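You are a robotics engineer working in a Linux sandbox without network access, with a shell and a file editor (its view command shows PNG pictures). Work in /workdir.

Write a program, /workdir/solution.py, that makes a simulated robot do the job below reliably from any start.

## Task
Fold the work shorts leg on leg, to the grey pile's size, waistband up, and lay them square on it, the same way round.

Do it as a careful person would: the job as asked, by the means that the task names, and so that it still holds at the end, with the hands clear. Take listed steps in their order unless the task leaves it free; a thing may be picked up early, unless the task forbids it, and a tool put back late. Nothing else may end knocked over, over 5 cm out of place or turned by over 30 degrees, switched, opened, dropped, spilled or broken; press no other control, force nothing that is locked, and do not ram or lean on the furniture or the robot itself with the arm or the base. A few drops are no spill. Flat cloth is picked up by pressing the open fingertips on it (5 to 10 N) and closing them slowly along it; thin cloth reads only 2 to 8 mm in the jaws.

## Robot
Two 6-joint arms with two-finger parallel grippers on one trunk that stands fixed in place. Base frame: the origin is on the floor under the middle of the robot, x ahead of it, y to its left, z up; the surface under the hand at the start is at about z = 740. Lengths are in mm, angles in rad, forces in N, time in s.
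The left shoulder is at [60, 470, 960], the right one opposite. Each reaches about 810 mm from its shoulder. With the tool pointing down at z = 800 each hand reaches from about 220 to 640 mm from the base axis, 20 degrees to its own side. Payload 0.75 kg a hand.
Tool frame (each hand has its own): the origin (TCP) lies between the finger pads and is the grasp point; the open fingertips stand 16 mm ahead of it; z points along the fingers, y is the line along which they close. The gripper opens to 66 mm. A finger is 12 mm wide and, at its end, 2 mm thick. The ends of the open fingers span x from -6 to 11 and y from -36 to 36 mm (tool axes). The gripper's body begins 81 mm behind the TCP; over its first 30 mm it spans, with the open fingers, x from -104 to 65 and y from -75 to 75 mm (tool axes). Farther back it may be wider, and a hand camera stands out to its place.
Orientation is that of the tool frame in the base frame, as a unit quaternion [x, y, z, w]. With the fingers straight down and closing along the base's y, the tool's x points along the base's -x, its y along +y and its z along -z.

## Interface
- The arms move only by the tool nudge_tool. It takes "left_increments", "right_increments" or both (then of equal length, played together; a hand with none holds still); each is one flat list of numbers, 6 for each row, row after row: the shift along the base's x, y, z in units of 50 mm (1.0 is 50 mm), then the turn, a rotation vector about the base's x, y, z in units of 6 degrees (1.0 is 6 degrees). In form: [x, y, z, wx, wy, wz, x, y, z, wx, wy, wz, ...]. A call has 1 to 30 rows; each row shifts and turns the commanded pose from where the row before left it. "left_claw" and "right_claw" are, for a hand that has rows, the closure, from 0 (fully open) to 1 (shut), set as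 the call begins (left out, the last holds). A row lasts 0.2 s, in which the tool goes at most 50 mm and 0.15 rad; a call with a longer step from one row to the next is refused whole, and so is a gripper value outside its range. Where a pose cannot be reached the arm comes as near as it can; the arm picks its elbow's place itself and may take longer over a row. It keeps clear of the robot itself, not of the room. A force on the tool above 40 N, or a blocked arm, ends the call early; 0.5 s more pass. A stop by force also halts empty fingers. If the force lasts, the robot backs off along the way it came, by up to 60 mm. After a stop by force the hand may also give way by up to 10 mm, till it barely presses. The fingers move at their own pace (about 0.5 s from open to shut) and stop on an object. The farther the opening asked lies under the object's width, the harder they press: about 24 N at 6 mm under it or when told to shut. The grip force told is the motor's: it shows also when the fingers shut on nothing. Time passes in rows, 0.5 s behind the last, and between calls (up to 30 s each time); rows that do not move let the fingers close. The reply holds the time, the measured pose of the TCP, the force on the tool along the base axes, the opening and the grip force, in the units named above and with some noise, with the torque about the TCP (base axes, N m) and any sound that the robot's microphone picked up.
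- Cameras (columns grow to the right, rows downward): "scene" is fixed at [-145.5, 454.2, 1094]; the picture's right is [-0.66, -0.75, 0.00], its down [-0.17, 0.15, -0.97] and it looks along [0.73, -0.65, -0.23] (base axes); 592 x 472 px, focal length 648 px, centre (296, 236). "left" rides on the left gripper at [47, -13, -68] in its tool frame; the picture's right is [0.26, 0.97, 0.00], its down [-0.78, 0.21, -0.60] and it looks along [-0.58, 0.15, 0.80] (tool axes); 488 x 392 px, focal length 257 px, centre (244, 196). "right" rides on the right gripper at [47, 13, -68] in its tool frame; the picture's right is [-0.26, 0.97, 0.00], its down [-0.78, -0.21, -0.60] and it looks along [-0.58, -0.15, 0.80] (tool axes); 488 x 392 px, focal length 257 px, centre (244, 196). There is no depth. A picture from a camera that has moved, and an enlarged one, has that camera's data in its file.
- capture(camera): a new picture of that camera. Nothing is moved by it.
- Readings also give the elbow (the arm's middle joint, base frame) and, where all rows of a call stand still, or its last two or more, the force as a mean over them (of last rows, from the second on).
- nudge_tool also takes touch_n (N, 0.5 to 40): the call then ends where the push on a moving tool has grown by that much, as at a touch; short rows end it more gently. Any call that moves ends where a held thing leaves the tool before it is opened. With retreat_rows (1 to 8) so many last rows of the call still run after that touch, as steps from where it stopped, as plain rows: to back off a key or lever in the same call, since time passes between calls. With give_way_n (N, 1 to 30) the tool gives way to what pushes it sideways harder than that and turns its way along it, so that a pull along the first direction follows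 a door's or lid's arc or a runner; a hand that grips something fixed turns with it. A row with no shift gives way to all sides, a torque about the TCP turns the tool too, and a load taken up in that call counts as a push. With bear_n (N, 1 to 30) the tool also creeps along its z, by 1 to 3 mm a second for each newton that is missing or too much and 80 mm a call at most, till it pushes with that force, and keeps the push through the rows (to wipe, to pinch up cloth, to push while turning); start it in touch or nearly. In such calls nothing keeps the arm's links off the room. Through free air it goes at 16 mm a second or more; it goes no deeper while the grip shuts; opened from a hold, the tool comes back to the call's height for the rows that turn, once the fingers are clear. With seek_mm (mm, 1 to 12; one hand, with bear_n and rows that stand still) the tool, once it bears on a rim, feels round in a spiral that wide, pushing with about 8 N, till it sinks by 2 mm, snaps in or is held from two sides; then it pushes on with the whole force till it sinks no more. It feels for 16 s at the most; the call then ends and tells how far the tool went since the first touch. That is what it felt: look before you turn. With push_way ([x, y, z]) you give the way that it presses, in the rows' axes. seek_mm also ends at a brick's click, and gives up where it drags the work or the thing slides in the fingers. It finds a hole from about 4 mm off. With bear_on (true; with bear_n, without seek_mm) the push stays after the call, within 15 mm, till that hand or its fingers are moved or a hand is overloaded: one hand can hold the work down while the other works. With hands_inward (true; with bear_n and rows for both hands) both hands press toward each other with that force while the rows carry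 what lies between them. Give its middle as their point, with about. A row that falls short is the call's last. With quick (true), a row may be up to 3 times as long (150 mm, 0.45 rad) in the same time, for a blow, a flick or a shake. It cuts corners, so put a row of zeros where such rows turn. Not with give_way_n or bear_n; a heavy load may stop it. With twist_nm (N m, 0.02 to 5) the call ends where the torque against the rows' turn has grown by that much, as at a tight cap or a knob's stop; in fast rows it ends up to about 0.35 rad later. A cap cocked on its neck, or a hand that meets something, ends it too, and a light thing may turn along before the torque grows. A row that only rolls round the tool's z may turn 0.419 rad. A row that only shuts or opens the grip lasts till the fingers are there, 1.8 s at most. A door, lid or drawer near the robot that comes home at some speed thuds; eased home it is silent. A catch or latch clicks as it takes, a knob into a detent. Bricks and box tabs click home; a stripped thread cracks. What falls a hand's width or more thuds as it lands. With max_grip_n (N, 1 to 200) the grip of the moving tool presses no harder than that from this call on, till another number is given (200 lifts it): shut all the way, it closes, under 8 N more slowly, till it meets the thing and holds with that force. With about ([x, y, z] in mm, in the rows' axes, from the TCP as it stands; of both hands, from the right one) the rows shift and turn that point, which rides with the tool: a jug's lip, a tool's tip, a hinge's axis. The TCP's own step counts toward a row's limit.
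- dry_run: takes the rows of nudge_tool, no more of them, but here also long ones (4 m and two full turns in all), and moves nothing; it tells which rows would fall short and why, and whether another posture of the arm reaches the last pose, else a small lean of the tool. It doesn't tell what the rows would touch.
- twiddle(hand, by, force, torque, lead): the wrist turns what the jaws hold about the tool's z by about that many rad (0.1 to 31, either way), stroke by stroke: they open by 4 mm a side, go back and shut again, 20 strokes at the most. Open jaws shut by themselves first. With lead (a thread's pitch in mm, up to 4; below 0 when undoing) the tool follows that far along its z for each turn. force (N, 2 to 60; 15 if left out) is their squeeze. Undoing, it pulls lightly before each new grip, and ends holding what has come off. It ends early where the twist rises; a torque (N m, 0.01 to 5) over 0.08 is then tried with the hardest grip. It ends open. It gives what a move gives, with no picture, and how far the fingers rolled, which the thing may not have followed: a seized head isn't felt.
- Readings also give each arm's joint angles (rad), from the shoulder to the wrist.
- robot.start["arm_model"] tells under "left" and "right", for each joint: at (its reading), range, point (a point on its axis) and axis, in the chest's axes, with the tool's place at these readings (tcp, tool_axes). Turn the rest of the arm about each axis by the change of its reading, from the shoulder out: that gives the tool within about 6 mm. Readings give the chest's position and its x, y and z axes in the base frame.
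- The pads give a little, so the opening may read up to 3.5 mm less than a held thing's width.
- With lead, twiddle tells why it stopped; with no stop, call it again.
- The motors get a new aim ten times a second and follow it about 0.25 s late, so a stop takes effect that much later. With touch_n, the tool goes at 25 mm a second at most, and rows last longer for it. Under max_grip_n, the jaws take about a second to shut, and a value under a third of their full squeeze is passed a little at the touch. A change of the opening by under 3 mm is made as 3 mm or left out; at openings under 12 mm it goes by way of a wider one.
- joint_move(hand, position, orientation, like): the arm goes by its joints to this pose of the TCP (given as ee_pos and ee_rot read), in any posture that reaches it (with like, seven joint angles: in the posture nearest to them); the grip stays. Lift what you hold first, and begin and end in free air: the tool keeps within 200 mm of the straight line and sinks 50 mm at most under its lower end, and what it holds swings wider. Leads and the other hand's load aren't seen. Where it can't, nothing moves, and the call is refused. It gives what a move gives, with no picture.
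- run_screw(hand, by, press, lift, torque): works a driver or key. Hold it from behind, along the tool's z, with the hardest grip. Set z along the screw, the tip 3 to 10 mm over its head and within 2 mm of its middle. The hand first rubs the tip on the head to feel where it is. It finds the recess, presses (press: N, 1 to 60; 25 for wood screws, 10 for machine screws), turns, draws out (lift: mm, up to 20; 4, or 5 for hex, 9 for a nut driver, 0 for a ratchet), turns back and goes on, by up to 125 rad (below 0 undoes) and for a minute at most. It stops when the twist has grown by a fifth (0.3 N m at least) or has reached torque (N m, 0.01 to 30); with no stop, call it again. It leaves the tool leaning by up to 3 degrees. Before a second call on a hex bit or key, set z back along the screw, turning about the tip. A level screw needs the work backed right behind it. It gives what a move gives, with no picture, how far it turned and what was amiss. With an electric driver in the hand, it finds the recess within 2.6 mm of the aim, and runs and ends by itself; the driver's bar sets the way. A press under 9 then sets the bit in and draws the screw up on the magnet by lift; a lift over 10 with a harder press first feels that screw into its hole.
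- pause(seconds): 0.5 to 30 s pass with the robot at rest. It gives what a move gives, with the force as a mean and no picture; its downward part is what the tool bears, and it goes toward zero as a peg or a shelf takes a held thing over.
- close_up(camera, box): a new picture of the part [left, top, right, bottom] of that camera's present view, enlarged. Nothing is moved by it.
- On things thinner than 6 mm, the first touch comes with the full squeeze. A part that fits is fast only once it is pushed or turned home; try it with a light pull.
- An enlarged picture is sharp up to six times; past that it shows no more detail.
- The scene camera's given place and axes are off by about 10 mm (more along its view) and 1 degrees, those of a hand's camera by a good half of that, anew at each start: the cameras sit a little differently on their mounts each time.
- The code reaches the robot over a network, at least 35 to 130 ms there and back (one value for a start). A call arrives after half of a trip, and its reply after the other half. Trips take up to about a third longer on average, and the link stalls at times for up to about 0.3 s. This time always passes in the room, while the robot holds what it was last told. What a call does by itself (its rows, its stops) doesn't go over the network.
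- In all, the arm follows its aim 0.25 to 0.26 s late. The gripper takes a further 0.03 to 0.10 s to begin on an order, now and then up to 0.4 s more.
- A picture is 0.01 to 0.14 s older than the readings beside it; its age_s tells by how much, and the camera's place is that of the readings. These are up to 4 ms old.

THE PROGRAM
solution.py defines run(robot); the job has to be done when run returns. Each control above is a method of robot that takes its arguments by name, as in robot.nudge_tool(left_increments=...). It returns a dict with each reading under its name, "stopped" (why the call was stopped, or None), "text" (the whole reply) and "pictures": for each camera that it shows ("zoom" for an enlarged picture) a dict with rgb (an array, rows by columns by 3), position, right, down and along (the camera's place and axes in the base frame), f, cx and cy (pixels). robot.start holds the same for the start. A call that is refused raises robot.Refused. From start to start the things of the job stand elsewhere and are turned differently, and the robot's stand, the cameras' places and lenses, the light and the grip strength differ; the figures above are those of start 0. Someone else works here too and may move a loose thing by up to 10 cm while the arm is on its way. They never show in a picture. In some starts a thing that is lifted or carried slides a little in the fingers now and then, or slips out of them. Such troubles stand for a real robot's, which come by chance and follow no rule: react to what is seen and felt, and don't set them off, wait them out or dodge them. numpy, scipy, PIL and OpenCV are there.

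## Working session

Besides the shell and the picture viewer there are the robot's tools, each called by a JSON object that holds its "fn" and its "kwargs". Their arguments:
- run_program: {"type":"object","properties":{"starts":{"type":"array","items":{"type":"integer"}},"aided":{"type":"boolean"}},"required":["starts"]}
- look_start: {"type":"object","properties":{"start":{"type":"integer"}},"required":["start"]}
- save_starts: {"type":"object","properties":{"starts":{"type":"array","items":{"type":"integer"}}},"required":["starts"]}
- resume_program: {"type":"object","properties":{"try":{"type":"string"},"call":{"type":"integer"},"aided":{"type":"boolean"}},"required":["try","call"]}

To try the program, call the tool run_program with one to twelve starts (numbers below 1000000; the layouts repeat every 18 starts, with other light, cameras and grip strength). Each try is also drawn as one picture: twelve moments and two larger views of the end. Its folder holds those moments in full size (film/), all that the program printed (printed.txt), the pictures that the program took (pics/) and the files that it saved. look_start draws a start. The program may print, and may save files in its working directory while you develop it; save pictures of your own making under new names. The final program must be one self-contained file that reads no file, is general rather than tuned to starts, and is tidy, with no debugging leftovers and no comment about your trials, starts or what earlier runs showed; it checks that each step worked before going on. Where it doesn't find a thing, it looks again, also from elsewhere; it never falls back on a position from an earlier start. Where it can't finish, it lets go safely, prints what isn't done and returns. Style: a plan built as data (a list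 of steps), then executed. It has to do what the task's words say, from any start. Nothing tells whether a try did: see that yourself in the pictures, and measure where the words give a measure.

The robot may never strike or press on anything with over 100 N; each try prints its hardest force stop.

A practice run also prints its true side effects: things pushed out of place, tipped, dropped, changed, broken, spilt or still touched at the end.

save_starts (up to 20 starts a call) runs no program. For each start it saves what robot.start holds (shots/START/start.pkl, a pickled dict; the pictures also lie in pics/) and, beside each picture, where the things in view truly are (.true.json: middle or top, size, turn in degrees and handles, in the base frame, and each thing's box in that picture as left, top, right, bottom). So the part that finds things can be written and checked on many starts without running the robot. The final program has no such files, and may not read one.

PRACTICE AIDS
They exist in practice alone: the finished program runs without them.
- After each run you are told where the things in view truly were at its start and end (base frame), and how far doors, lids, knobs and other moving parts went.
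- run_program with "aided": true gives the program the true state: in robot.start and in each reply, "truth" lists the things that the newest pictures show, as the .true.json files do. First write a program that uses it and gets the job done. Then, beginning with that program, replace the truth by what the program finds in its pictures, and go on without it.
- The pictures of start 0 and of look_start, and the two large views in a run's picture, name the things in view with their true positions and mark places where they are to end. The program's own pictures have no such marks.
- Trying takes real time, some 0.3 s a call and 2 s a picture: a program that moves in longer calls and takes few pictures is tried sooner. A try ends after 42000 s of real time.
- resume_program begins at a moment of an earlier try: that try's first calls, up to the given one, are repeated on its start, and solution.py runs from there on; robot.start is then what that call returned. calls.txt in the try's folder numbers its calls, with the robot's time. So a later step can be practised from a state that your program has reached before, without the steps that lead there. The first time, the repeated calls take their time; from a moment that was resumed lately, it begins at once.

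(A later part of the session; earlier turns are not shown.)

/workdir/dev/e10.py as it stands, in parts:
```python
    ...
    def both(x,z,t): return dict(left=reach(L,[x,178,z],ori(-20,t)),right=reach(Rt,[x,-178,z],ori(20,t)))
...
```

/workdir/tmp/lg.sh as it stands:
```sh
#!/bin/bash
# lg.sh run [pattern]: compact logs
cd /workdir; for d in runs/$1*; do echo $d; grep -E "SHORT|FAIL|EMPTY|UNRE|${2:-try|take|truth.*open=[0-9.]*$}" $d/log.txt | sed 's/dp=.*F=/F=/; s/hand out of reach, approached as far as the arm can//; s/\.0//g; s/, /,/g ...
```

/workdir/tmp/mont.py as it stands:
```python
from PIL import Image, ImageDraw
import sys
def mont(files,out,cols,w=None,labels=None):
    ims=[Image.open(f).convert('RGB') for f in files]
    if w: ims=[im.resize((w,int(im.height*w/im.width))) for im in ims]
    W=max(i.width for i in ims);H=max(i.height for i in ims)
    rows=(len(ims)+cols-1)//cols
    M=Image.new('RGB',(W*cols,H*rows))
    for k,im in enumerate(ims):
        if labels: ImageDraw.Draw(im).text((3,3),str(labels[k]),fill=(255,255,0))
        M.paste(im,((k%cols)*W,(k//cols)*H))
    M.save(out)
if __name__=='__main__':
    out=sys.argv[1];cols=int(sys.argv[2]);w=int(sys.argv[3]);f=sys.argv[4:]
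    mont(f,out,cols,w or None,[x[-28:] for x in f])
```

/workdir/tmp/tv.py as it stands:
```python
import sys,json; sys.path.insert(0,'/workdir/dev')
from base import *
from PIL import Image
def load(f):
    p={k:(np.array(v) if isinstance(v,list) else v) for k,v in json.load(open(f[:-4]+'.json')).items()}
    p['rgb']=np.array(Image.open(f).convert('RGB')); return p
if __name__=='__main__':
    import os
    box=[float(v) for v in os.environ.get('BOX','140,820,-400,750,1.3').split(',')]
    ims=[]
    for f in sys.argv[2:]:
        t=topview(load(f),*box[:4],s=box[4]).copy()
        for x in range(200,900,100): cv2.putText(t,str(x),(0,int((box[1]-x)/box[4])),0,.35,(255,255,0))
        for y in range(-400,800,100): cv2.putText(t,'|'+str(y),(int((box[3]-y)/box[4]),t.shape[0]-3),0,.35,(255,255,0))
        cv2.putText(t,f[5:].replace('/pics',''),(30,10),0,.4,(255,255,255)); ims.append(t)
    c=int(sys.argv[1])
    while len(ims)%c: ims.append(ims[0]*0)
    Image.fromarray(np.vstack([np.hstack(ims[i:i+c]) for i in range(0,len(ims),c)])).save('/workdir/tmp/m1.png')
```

```bash
cd /workdir; tmp/lg.sh 016 | cut -c1-160
```

```text
runs/016_start10
    [[185,-317,746],[185,317,746],[665,198,747],[664,-195,750]] neck=[665,0,743] top=757 open=1
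#6 try t=10 left p=[640.8 180.5 762.6] F=[ 6.2 -4.3  0.8] w=2.6 g=20.2 
    [[191,-313,744],[204,318,752],[542,-10,746],[669,-190,749]] neck=[667,5,746] top=772 open=0.85
    [[191,-313,744],[204,318,751],[545,-16,755],[669,-190,749]] neck=[667,5,745] top=772 open=0.85
#22 try t=36.6 left p=[235.7 299.8 768.4] F=[ 1.  -2.6 -2.6] w=2.2 g=20.2 
    [[192,-312,743],[226,-145,760],[539,-19,754],[668,-189,749]] neck=[666,7,746] top=776 open=0.64
    [[190,-308,743],[243,-201,759],[539,-19,754],[668,-189,749]] neck=[666,7,746] top=776 open=0.64
#39 try t=68.3 right p=[544.8   3.6 765.2] F=[ 5.7  5.6 -1.9] w=2.9 g=7.7 
    [[190,-308,743],[243,-200,759],[537,-23,754],[669,-189,749]] neck=[666,6,745] top=775 open=0.64
    [[190,-309,742],[232,-194,759],[659,-183,759],[671,-197,748]] neck=[672,-11,754] top=783 open=0.56
    [[189,-309,742],[232,-194,759],[656,-189,763],[671,-205,748]] neck=[676,-15,751] top=784 open=0.56
#56 try t=91.4 right p=[ 262.6 -168.   775.3] F=[ 2.4  2.3 -2.7] w=3.5 g=20.2 
    [[190,-309,742],[245,-196,762],[654,-188,764],[671,-205,748]] neck=[676,-15,752] top=784 open=0.56
    [[189,-309,742],[205,-303,761],[630,-218,755],[670,-205,748]] neck=[670,-47,767] top=775 open=0.49
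    [[189,-310,742],[198,-315,754],[630,-218,755],[671,-205,748]] neck=[670,-46,767] top=772 open=0.49
runs/016_start11
    [[185,-317,746],[185,317,746],[665,198,747],[664,-195,750]] neck=[665,0,743] top=757 open=1
#6 try t=10.9 left p=[644.4 179.1 758.9] F=[ 3.7 -3.9  2.4] w=4.3 g=32 
    [[195,-312,743],[208,317,754],[534,-11,745],[673,-185,749]] neck=[665,8,756] top=772 open=0.81
    [[195,-312,743],[209,319,753],[527,-23,768],[673,-185,749]] neck=[666,9,753] top=771 open=0.81
#22 try t=35.5 left p=[238.3 302.  772.3] F=[ 1.7 -1.  -2.7] w=2.2 g=32.5 
    [[194,-312,743],[256,-132,762],[513,-36,763],[672,-185,749]] neck=[665,8,756] top=784 open=0.62
    [[195,-312,743],[224,-214,762],[513,-35,763],[672,-185,749]] neck=[665,8,756] top=777 open=0.62
#39 try t=61.8 right p=[523.2 -10.5 762.9] F=[4.  5.1 0.1] w=2.5 g=28.8 
    [[194,-312,743],[225,-215,762],[512,-42,761],[672,-184,749]] neck=[662,6,759] top=775 open=0.61
    [[193,-307,744],[229,-218,756],[660,-185,748],[677,-206,748]] neck=[683,-21,758] top=793 open=0.53
    [[193,-307,743],[229,-218,756],[657,-184,763],[674,-213,749]] neck=[687,-20,745] top=787 open=0.55
#56 try t=87 right p=[ 259.8 -190.2  768.8] F=[ 1.9  1.4 -2.3] w=2.9 g=14.5 
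    [[191,-301,742],[233,-208,758],[657,-184,764],[674,-213,749]] neck=[687,-20,745] top=787 open=0.55
    [[190,-302,741],[196,-292,759],[630,-224,753],[673,-213,748]] neck=[681,-53,769] top=774 open=0.5
    [[190,-302,742],[194,-301,751],[630,-224,753],[673,-213,748]] neck=[681,-53,768] top=771 open=0.5
runs/016_start13
    [[185,-317,746],[185,317,746],[665,198,747],[664,-195,750]] neck=[665,0,743] top=757 open=1
#6 try t=14.6 left p=[645.4 181.9 757.4] F=[ 6.7 -3.5  2.1] w=3 g=9.1 
    [[188,-315,744],[198,307,760],[527,-19,751],[667,-192,749]] neck=[663,2,757] top=773 open=0.81
    [[188,-315,744],[200,311,758],[526,-28,760],[667,-192,749]] neck=[663,2,756] top=772 open=0.81
#22 try t=41.4 left p=[231.5 292.2 774.7] F=[ 1.8 -2.7 -3.2] w=2.2 g=29.2 
    [[190,-315,744],[213,-159,768],[514,-33,764],[665,-189,749]] neck=[660,4,758] top=788 open=0.61
    [[190,-315,744],[235,-236,756],[514,-33,764],[665,-189,749]] neck=[660,4,758] top=778 open=0.61
#39 try t=72.8 right p=[524.8  -9.7 762.5] F=[3.  3.1 0.5] w=3.3 g=5.4 
    [[190,-315,744],[235,-236,756],[510,-40,763],[665,-188,749]] neck=[658,4,757] top=774 open=0.61
    [[189,-314,744],[231,-236,755],[646,-193,760],[667,-189,749]] neck=[665,-9,758] top=779 open=0.54
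    [[189,-314,744],[231,-236,755],[643,-195,763],[666,-193,748]] neck=[665,-10,758] top=781 open=0.54
#56 try t=94.7 right p=[ 260.6 -209.4  768.1] F=[ 0.9  1.3 -2.3] w=4.4 g=29.5 
    [[188,-314,743],[229,-227,753],[642,-195,763],[666,-193,748]] neck=[665,-10,758] top=783 open=0.53
    [[188,-314,742],[190,-299,754],[619,-215,745],[666,-193,748]] neck=[661,-39,766] top=778 open=0.5
    [[188,-314,742],[189,-310,747],[619,-215,746],[666,-193,748]] neck=[661,-39,766] top=775 open=0.5
runs/016_start15
    [[185,-317,746],[185,317,746],[665,198,747],[664,-195,750]] neck=[665,0,743] top=757 open=1
#6 try t=9.8 left p=[643.9 180.7 763.7] F=[ 5.8 -3.3  2.1] w=2.3 g=33.1 
    [[190,-313,744],[202,319,750],[541,-8,743],[669,-191,749]] neck=[667,4,746] top=773 open=0.86
    [[190,-312,744],[202,319,750],[546,-5,752],[669,-191,749]] neck=[668,5,745] top=773 open=0.87
#22 try t=35.2 left p=[233.2 301.7 769.7] F=[ 1.2 -2.3 -2.6] w=2.3 g=32.6 
    [[191,-312,743],[242,-140,748],[539,-10,753],[668,-190,749]] neck=[666,6,746] top=777 open=0.65
    [[190,-311,743],[239,-168,762],[539,-10,753],[668,-190,749]] neck=[666,6,746] top=777 open=0.65
#39 try t=65.5 right p=[549.   11.2 761.8] F=[ 4.6  4.4 -0.7] w=3.4 g=4.6 
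    [[190,-311,743],[239,-168,762],[538,-15,752],[668,-190,749]] neck=[666,6,745] top=775 open=0.65
    [[188,-306,744],[239,-167,760],[661,-177,755],[673,-219,749]] neck=[685,-27,743] top=783 open=0.58
    [[187,-305,744],[240,-166,760],[663,-178,757],[674,-224,749]] neck=[688,-32,742] top=784 open=0.58
#56 try t=87.8 right p=[ 267.2 -141.3  766.2] F=[ 1.5  1.9 -2.9] w=2.3 g=28.2 
    [[187,-304,743],[238,-165,757],[662,-178,757],[674,-224,749]] neck=[688,-32,742] top=784 open=0.58
    [[181,-320,742],[192,-256,746],[638,-198,757],[666,-224,749]] neck=[668,-33,753] top=771 open=0.51
    [[181,-320,742],[192,-255,746],[638,-197,758],[666,-224,749]] neck=[668,-32,749] top=769 open=0.51
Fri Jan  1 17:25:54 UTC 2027
```

```bash
cd /workdir
ls runs/016_start10/pics | grep right.png | tr '\n' ' '; f=""; for k in 10 13 15 11; do f="$f $(ls runs/016_start$k/pics/*right.png | sed -n '3p;6p;9p')"; done; BOX=150,730,-380,180,1.15 python3 tmp/tv.py 3 $f
```

```text
000_right.png 018_right.png 037_right.png 040_right.png 048_right.png 057_right.png 060_right.png 068_right.png 078_right.png 
```

View /workdir/tmp/m1.png

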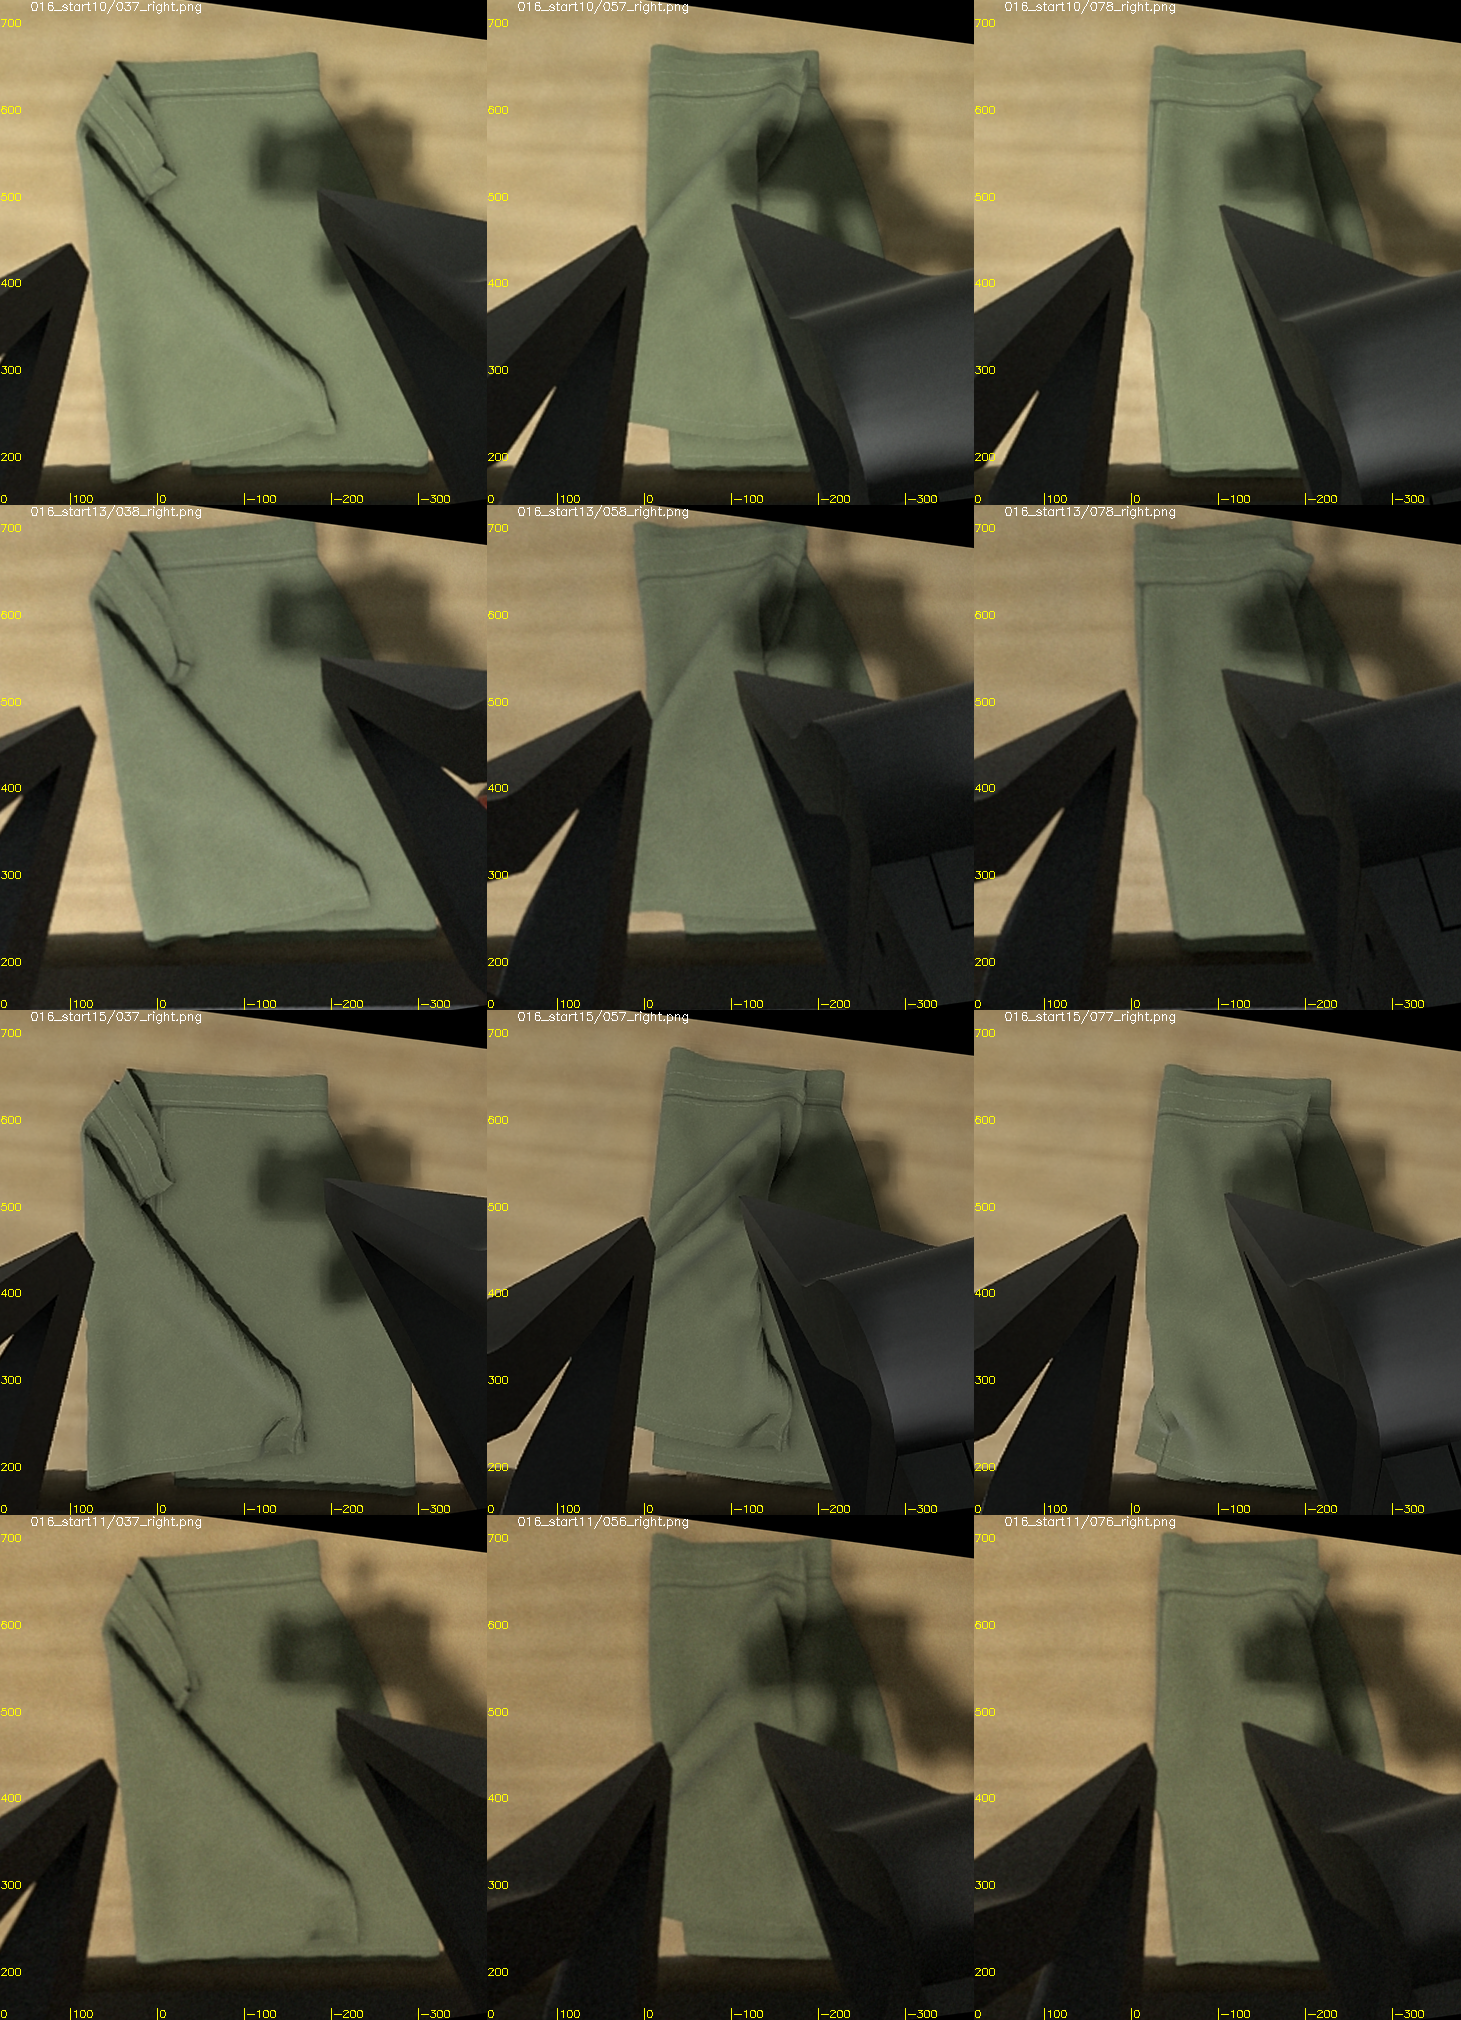

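```bash
cd /workdir; python3 tmp/mont.py tmp/m1.png 4 440 $(for k in 10 13; do ls runs/016_start$k/pics/*right.png | sed -n '2p;4p;7p'; ls runs/016_start$k/pics/*scene.png | tail -1; done)
```

```text
(no output)
```

View /workdir/tmp/m1.png

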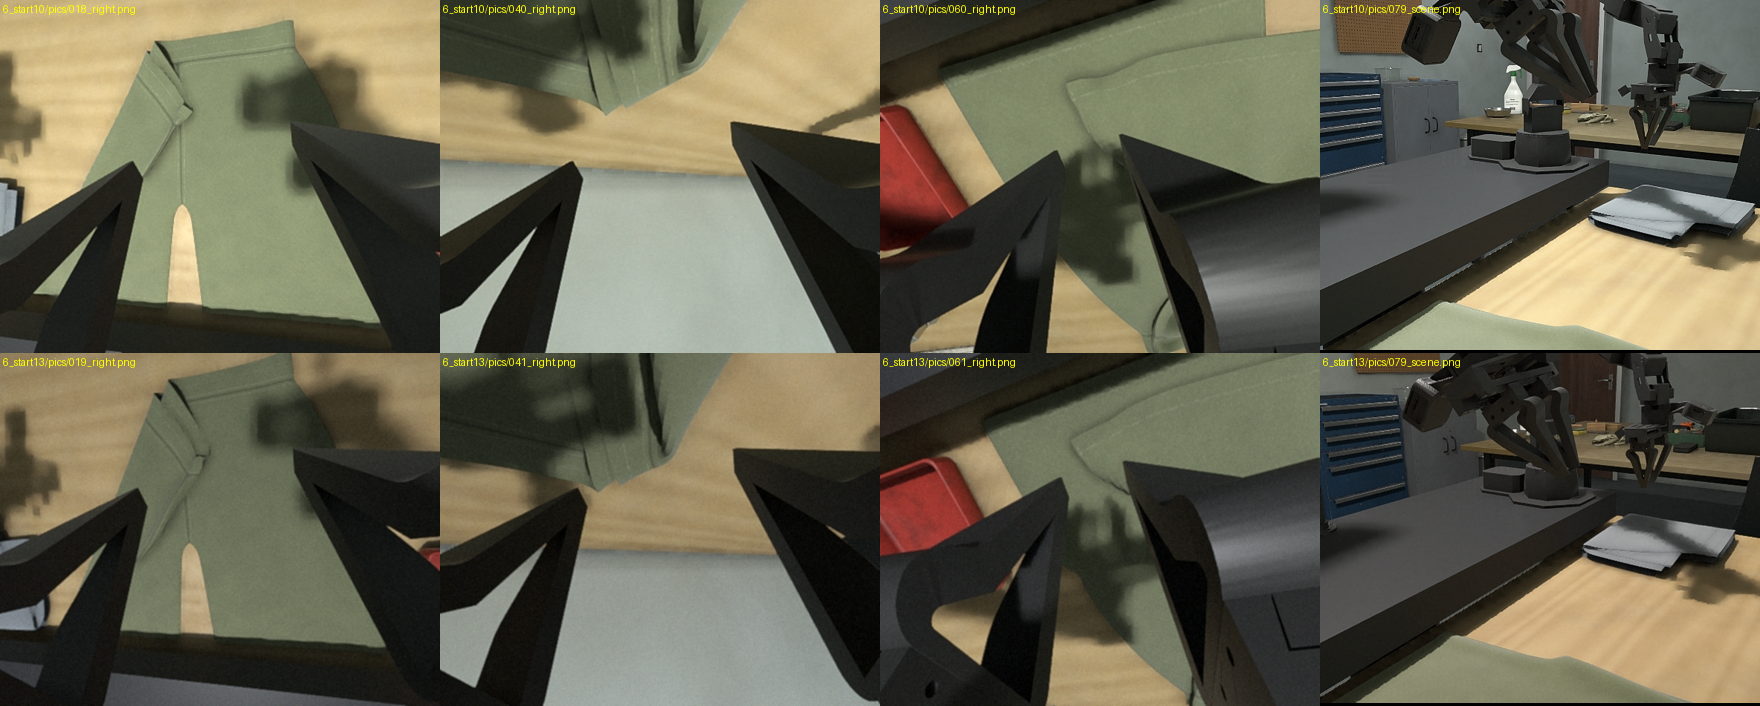

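```bash
cd /workdir && ls dev tmp runs && cat dev/base.py
```

```text
dev:
base.py
e1.py
e10.py
e11.py
e2.py
e3.py
e4.py
e5.py
e6.py
e7.py
e8.py
e9.py
mock.py

runs:
002_start1
003_start4
004_start4
005_start4
006_start4
007_start10
007_start13
007_start15
008_start10
008_start13
008_start15
009_start10
009_start11
009_start13
009_start15
010_start10
010_start11
010_start13
010_start15
011_start10
012_start10
013_start10
013_start11
013_start13
013_start15
014_start10
014_start11
014_start13
014_start15
015_start10
015_start11
015_start13
015_start15
016_start10
016_start11
016_start13
016_start15

tmp:
last.sh
lg.sh
log.txt
m1.png
mont.py
t.py
tv.py
import numpy as np, cv2, pickle
from scipy.spatial.transform import Rotation as Rot, Slerp
np.set_printoptions(precision=1, suppress=True, linewidth=160)
TABLE=740.
_LOG=[]
def log(*a):
    with open('log.txt','a') as f: print(*a,file=f)
SH={'left':np.array([60.,470,960]),'right':np.array([60.,-470,960])}
DOWN=Rot.from_quat([0,1,0,0])
def ori(yaw=0,tilt=0,az=None):
    """fingers down, turned by yaw (deg), then leaned so that they point by tilt toward azimuth az"""
    az=yaw if az is None else az
    a=np.radians(az)
    return Rot.from_rotvec(np.radians(tilt)*np.array([np.sin(a),-np.cos(a),0]))*Rot.from_euler('z',yaw,degrees=True)*DOWN
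class Bot:
    def __init__(s,robot,verbose=True):
        s.r=robot; s.last=robot.start; s.v=verbose; s.n=0; s.lastcap=-5
        s.cmd={h:s.pose(h) for h in SH}
    def pose(s,h):
        return np.array(s.last[h+'_ee_pos'],float),Rot.from_quat(s.last[h+'_ee_rot'])
    def rows(s,h,ways,step,n=None):
        p,R=s.cmd[h]; out=[]
        for k,(q,Q) in enumerate(ways):
            m=n[k]
            d=(np.array(q,float)-p)/m; w=(Q*R.inv()).as_rotvec()/m
            out+=[list(d/50)+list(np.degrees(w)/6)]*m
            p,R=np.array(q,float),Q
        return out
    def go(s,step=40,turn=0.13,hold=0,claw=None,tag='',**kw):
        ways={h:kw.pop(h) for h in SH if h in kw}
        ways={h:(w if isinstance(w,list) else [w]) for h,w in ways.items()}
        K=len(next(iter(ways.values()))); n=[1]*K
        for h,w in ways.items():
            p,R=s.cmd[h]
            for k,(q,Q) in enumerate(w):
                n[k]=max(n[k],int(np.ceil(np.linalg.norm(np.array(q)-p)/step)),int(np.ceil((Q*R.inv()).magnitude()/turn)))
                p,R=np.array(q,float),Q
        rows={h:s.rows(h,w,step,n)+[[0]*6]*hold for h,w in ways.items()}
        N=sum(n)+hold
        for i in range(0,N,30):
            a={h+'_increments':[float(x) for r in rows[h][i:i+30] for x in r] for h in rows}
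            if claw is not None:
                for h in rows: a[h+'_claw']=claw[h] if isinstance(claw,dict) else claw
            s.last=s.r.nudge_tool(**a,**kw); s.n+=1
            bad=[l for l in s.last['text'].split('\n') if 'short' in l and 'shorts' not in l or 'out of reach' in l]
            if bad: log('   SHORT',bad); s.last['stopped']=s.last['stopped'] or 'short'
            if s.last['stopped']: break
        for h,w in ways.items(): s.cmd[h]=(np.array(w[-1][0],float),w[-1][1])
        s.show(ways,tag)
        if s.last['stopped']:
            for h in ways: s.cmd[h]=s.pose(h)
        return s.last
    def show(s,hs,tag=''):
        if not s.v: return
        for h in hs:
            p,R=s.pose(h); c,C=s.cmd[h]
            log(f"#{s.n} {tag} t={s.last['time']:.1f} {h} p={p} dp={p-c} dr={np.degrees((R*C.inv()).as_rotvec())} F={np.array(s.last[h+'_wrist_force'])} w={s.last[h+'_width']} g={s.last[h+'_gripper_force']}",s.last['stopped'] or '')
    def cap(s,cam,name=None):
        r=s.r.capture(camera=cam); s.n+=1
        if name: pickle.dump(r,open(name+'.pkl','wb'))
        for t in r.get('truth',[]) or []:
            if t.get('name')=='work shorts':
                m='   truth %s c=%s neck=%s top=%s open=%s %s'%(np.array(t['own_corners']).astype(int).tolist(),t['centre'],t['neck'],t['top_z'],t['lies_open'],{k:v for k,v in t.items() if k not in('box','name','own_corners','centre','neck','top_z','lies_open','corners')})
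                if s.lastcap!=s.n-1: log(m)
        s.lastcap=s.n
        return r['pictures'][cam]
L1,L2,L3,BEND=305.9,300.,200.,0.1974
def ik(h,p,R):
    """waist azimuth, shoulder, elbow, forearm roll, wrist pitch, wrist roll; None if out of reach"""
    M=R.as_matrix(); w=np.array(p,float)-L3*M[:,2]-SH[h]
    az=np.arctan2(w[1],w[0]); r=np.hypot(w[0],w[1]); d=np.hypot(r,w[2])
    if d>L1+L2-1e-6 or d<50: return None
    el=np.arctan2(w[2],r)
    a1=el+np.arccos((L1**2+d*d-L2**2)/(2*L1*d)); a2=el-np.arccos((L2**2+d*d-L1**2)/(2*L2*d))
    q1=np.pi/2-a1-BEND; q3=np.pi/2-a2-q1
    F=Rot.from_euler('ZY',[az,-a2]).as_matrix()
    T=F.T@np.c_[M[:,2],M[:,1],-M[:,0]]
    q5=np.arccos(np.clip(T[0,0],-1,1)); q4=np.arctan2(T[1,0],-T[2,0]); q6=np.arctan2(T[0,1],T[0,2])
    return np.array([az,q1,q3,q4,q5,q6]),d
def wrap(a): return (a+np.pi)%(2*np.pi)-np.pi
def other(q): return np.array([q[0],q[1],q[2],wrap(q[3]+np.pi),-q[4],wrap(q[5]+np.pi)])
def nearest(q,q0): return min((q,other(q)),key=lambda e:np.abs(wrap(e-q0)).sum())
def okpose(h,p,R,dmax=590):
    s=ik(h,p,R)
    if s is None: return False
    q,d=s
    return d<dmax and -1.7<q[1]<1.17 and 0.1<q[2]<3.0 and 0.15<q[4]<2.13 and abs(q[5])<2.98 and abs(q[3])<2.9
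def azim(h,p): return np.degrees(np.arctan2(p[1]-SH[h][1],p[0]-SH[h][0]))
def camof(h,p,R):
    s=-1 if h=='left' else 1
    return np.array(p)+R.apply([47,13*s,-68]),R.apply([-0.577,-0.15*s,0.802])
def toplane(pic,uv,z):
    uv=np.atleast_2d(np.array(uv,float))
    d=np.outer((uv[:,0]-pic['cx'])/pic['f'],pic['right'])+np.outer((uv[:,1]-pic['cy'])/pic['f'],pic['down'])+pic['along']
    return pic['position']+d*((z-pic['position'][2])/d[:,2])[:,None]
def topix(pic,P):
    d=np.atleast_2d(np.array(P,float))-pic['position']; a=d@pic['along']
    return np.c_[pic['cx']+pic['f']*(d@pic['right'])/a,pic['cy']+pic['f']*(d@pic['down'])/a]
def viewpose(h,cam,look,spin=None):
    """tool pose with the camera at cam looking at look; the spin is searched"""
    s=-1 if h=='left' else 1
    a=np.array([-0.577,-0.15*s,0.802]);a/=np.linalg.norm(a); r=np.array([-0.26*s,0.966,0]); r-=a*(a@r); r/=np.linalg.norm(r)
    Ct=np.c_[r,np.cross(a,r),a]
    v=np.array(look,float)-cam; v/=np.linalg.norm(v); out=[]
    for sp in ([spin] if spin is not None else range(-180,180,10)):
        d=np.array([np.cos(np.radians(sp)),np.sin(np.radians(sp)),0]); d-=v*(v@d); d/=np.linalg.norm(d)
        R=Rot.from_matrix(np.c_[np.cross(d,v),d,v]@Ct.T); p=np.array(cam)-R.apply([47,13*s,-68])
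        if okpose(h,p,R) or spin is not None: out.append((sp,p,R,ik(h,p,R)))
    return out

def truth(r,name='work shorts'):
    for t in r.get('truth',[]) or []:
        if t['name']==name: return t
def grip_ori(h,p,yaw,dmax=580,lift=0):
    """least lean about the closing axis that reaches p"""
    for t in range(0,56,2):
        for sg in (1,-1):
            R=ori(yaw,sg*t)
            if okpose(h,p,R,dmax): return R
def lean_ori(h,p,yaw,dmax=580):
    for t in range(0,86,2):
        R=ori(yaw,t,azim(h,p))
        if okpose(h,p,R,dmax): return R
def pinch(b,h,p,R,force=7,z0=TABLE,grip=60,claw=0):
    p=np.array([p[0],p[1],z0+3.])-R.apply([0,0,16])
    b.go(**{h:(p+[0,0,70],R)},claw=claw,tag='above')
    b.go(**{h:(p+[0,0,5],R)},step=20,tag='near')
    b.go(**{h:b.cmd[h]},hold=11,bear_n=force,push_way=[0,0,-1],tag='bear')
    b.go(**{h:b.cmd[h]},hold=5,bear_n=force,push_way=[0,0,-1],claw=1,max_grip_n=grip,tag='shut')
    b.cmd[h]=(b.pose(h)[0],R)
def look(b,h,cam,at,prefer=None):
    c=viewpose(h,np.array(cam,float),at)
    q0=ik(h,*b.cmd[h])[0] if prefer is None else 0
    sp,p,R,_=min(c,key=lambda e:np.abs(e[3][0]-q0).sum() if prefer is None else abs((e[0]-prefer+180)%360-180))
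    jmove(b,h,p,R)
def jmove(b,h,p,R,neg=False):
    q=ik(h,p,R)[0]; q=other(q) if neg else q; s=-1 if h=='left' else 1
    b.last=b.r.joint_move(hand=h,position=[float(x) for x in p],orientation=[float(x) for x in R.as_quat()],like=[float(x) for x in (s*q[0],q[1],0,q[2],s*q[3],q[4],s*q[5])]); b.n+=1
    b.cmd[h]=(np.array(p,float),R); b.show([h],'jm')
def startno(robot,starts):
    return min(starts,key=lambda i:np.abs(np.array(LEFT0[i])-robot.start['left_ee_pos']).sum())
LEFT0={0: [378.1, 176.9, 994.5], 1: [335.6, 108.5, 1007.5], 2: [335.4, 109.5, 1044.9], 3: [318.1, 154.3, 1022.6], 4: [423.7, 249.8, 992.3], 5: [311.9, 165.7, 1057.8], 6: [387.7, 316.0, 992.0], 7: [332.1, 120.1, 1013.3], 8: [330.4, 123.2, 1019.9], 9: [335.5, 109.3, 1016.3], 10: [326.3, 134.6, 1052.2], 11: [367.8, 198.1, 1021.6], 12: [328.8, 127.9, 1046.6], 13: [328.6, 128.8, 992.1], 14: [327.8, 129.8, 1009.7], 15: [323.9, 140.3, 1004.4], 16: [273.6, 91.3, 1066.2], 17: [434.5, 233.2, 973.6]}

def lean(R,tilt,az):
    a=np.radians(az); return Rot.from_rotvec(np.radians(tilt)*np.array([np.sin(a),-np.cos(a),0]))*R
def reach(h,p,R,dmax=578):
    """R, leaned away from the shoulder no more than needed"""
    for t in range(0,86,2):
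        Q=lean(R,t,azim(h,p)); s=ik(h,p,Q)
        if s is not None and s[1]<dmax and s[0][4]<2.08: return np.array(p,float),Q
    log('UNREACHABLE',h,p); return np.array(p,float),Q
def tr(b,cam='scene'):
    r=b.r.capture(camera=cam); b.n+=1; t=truth(r)
    log('   truth %s neck=%s top=%s open=%s'%(np.array(t['own_corners']).astype(int).tolist(),t['neck'],t['top_z'],t['lies_open']))
    return np.array(t['own_corners']),np.array(t['neck'])
def unit(v): return np.array(v,float)/np.linalg.norm(v)
def dirv(a): return np.array([np.cos(np.radians(a)),np.sin(np.radians(a)),0.])
def ang(v): return np.degrees(np.arctan2(v[1],v[0]))

def grip_any(h,g,yaw,dmax=582,maxt=36):
    best=None
    for dy in sorted(range(-60,61,5),key=abs):
        for t in range(0,56,2):
            R=ori(yaw+dy,t*np.sign(np.cos(np.radians(yaw+dy-azim(h,g)))))
            p=np.array([g[0],g[1],743.])-R.apply([0,0,16]); s=ik(h,p,R)
            if s is not None and s[1]<dmax:
                c=t+abs(dy)*1.0
                if best is None or c<best[0]: best=(c,R,dy,t)
                break
    log('grip',np.array(g),'yaw',round(yaw),'dy,t',best[2:])
    return best[1]
def release(b,h,back=(0,0,0),claw=0.3):
    b.go(**{h:b.cmd[h]},claw=claw,hold=2,tag='open')
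    p,R=b.cmd[h]; b.go(**{h:reach(h,p+np.array(back)+[0,0,70],R,590)},step=20)
PILE={10:(370,494,-94),13:(336,491,-88),15:(427,501,-84),0:(407,490,-92),4:(501,531,-90),11:(357,505,-90),6:(335,610,-88),7:(415,436,-84),9:(382,453,-88),12:(374,437,-93),14:(398,431,-85),17:(422,536,-89)}
def topview(pic,x0=140,x1=820,y0=-400,y1=750,z=743,s=1.0):
    """picture of the plane z: x up, y to the left"""
    X,Y=np.meshgrid(np.arange(x1,x0,-s),np.arange(y1,y0,-s),indexing='ij')
    P=np.stack([X.ravel(),Y.ravel(),np.full(X.size,z)],1); uv=topix(pic,P)
    uv[(P-pic['position'])@pic['along']<1]=-9
    return cv2.remap(pic['rgb'],uv[:,0].reshape(X.shape).astype('f4')-.5,uv[:,1].reshape(X.shape).astype('f4')-.5,cv2.INTER_CUBIC)
def yawfor(h,g,yaw):
    """yaw or yaw+180, whichever leaves the wrist nearer its middle"""
    a=azim(h,g); return a+(yaw-a+90)%180-90
def flat(p): return np.array([p[0],p[1],0.])
def up(p,z): return np.array([p[0],p[1],float(z)])
def arc(h,p0,p1,peak,y0,y1,z0=765,z1=770,n=6,dmax=580):
    out=[]
    for s in np.linspace(0,1,n+1)[1:]:
        w=(1-np.cos(np.pi*s))/2
        out.append(reach(h,up(flat(p0)*(1-w)+flat(p1)*w,z0*(1-w)+z1*w+peak*np.sin(np.pi*s)),ori(y0*(1-s)+y1*s),dmax))
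    return out
MOCK=False
class Fail(Exception): pass
def aim(az,pitch,roll=0): return ori(az,90-pitch)*Rot.from_euler('z',roll,degrees=True)
def level(h,g,yaw,z=743,dmax=580,t0=0):
    """closing axis level, leaned about it no more than needed"""
    sg=np.sign(np.cos(np.radians(yaw-azim(h,g))))
    for t in range(t0,62,2):
        R=ori(yaw,t*sg); s=ik(h,up(g,z)-R.apply([0,0,16]),R)
        if s is not None and s[1]<dmax: return R
    raise Fail('no level pinch at %s'%g)
def take(b,h,g,R,claw=0.3,force=7,z0=TABLE,tries=2):
    for i in range(tries):
        pinch(b,h,g,R,force=force,claw=claw,z0=z0)
        b.go(**{h:(b.cmd[h][0]+[0,0,18],R)},tag='try')
        if b.last[h+'_width']>2.0: return
        log('   EMPTY'); claw=max(0,claw-0.3)
    raise Fail('empty pinch')
def settle(b,h,p,R,**kw):
    b.go(**{h:(p,R)},**kw); e=np.array(p)-b.pose(h)[0]
    if np.linalg.norm(e)>4: b.go(**{h:(p+e*1.2,R)},tag='settle')
def guard(f):
    def g(robot):
        try: f(robot)
        except Fail as e: log('FAIL',e); print('FAIL',e)
    return g
```

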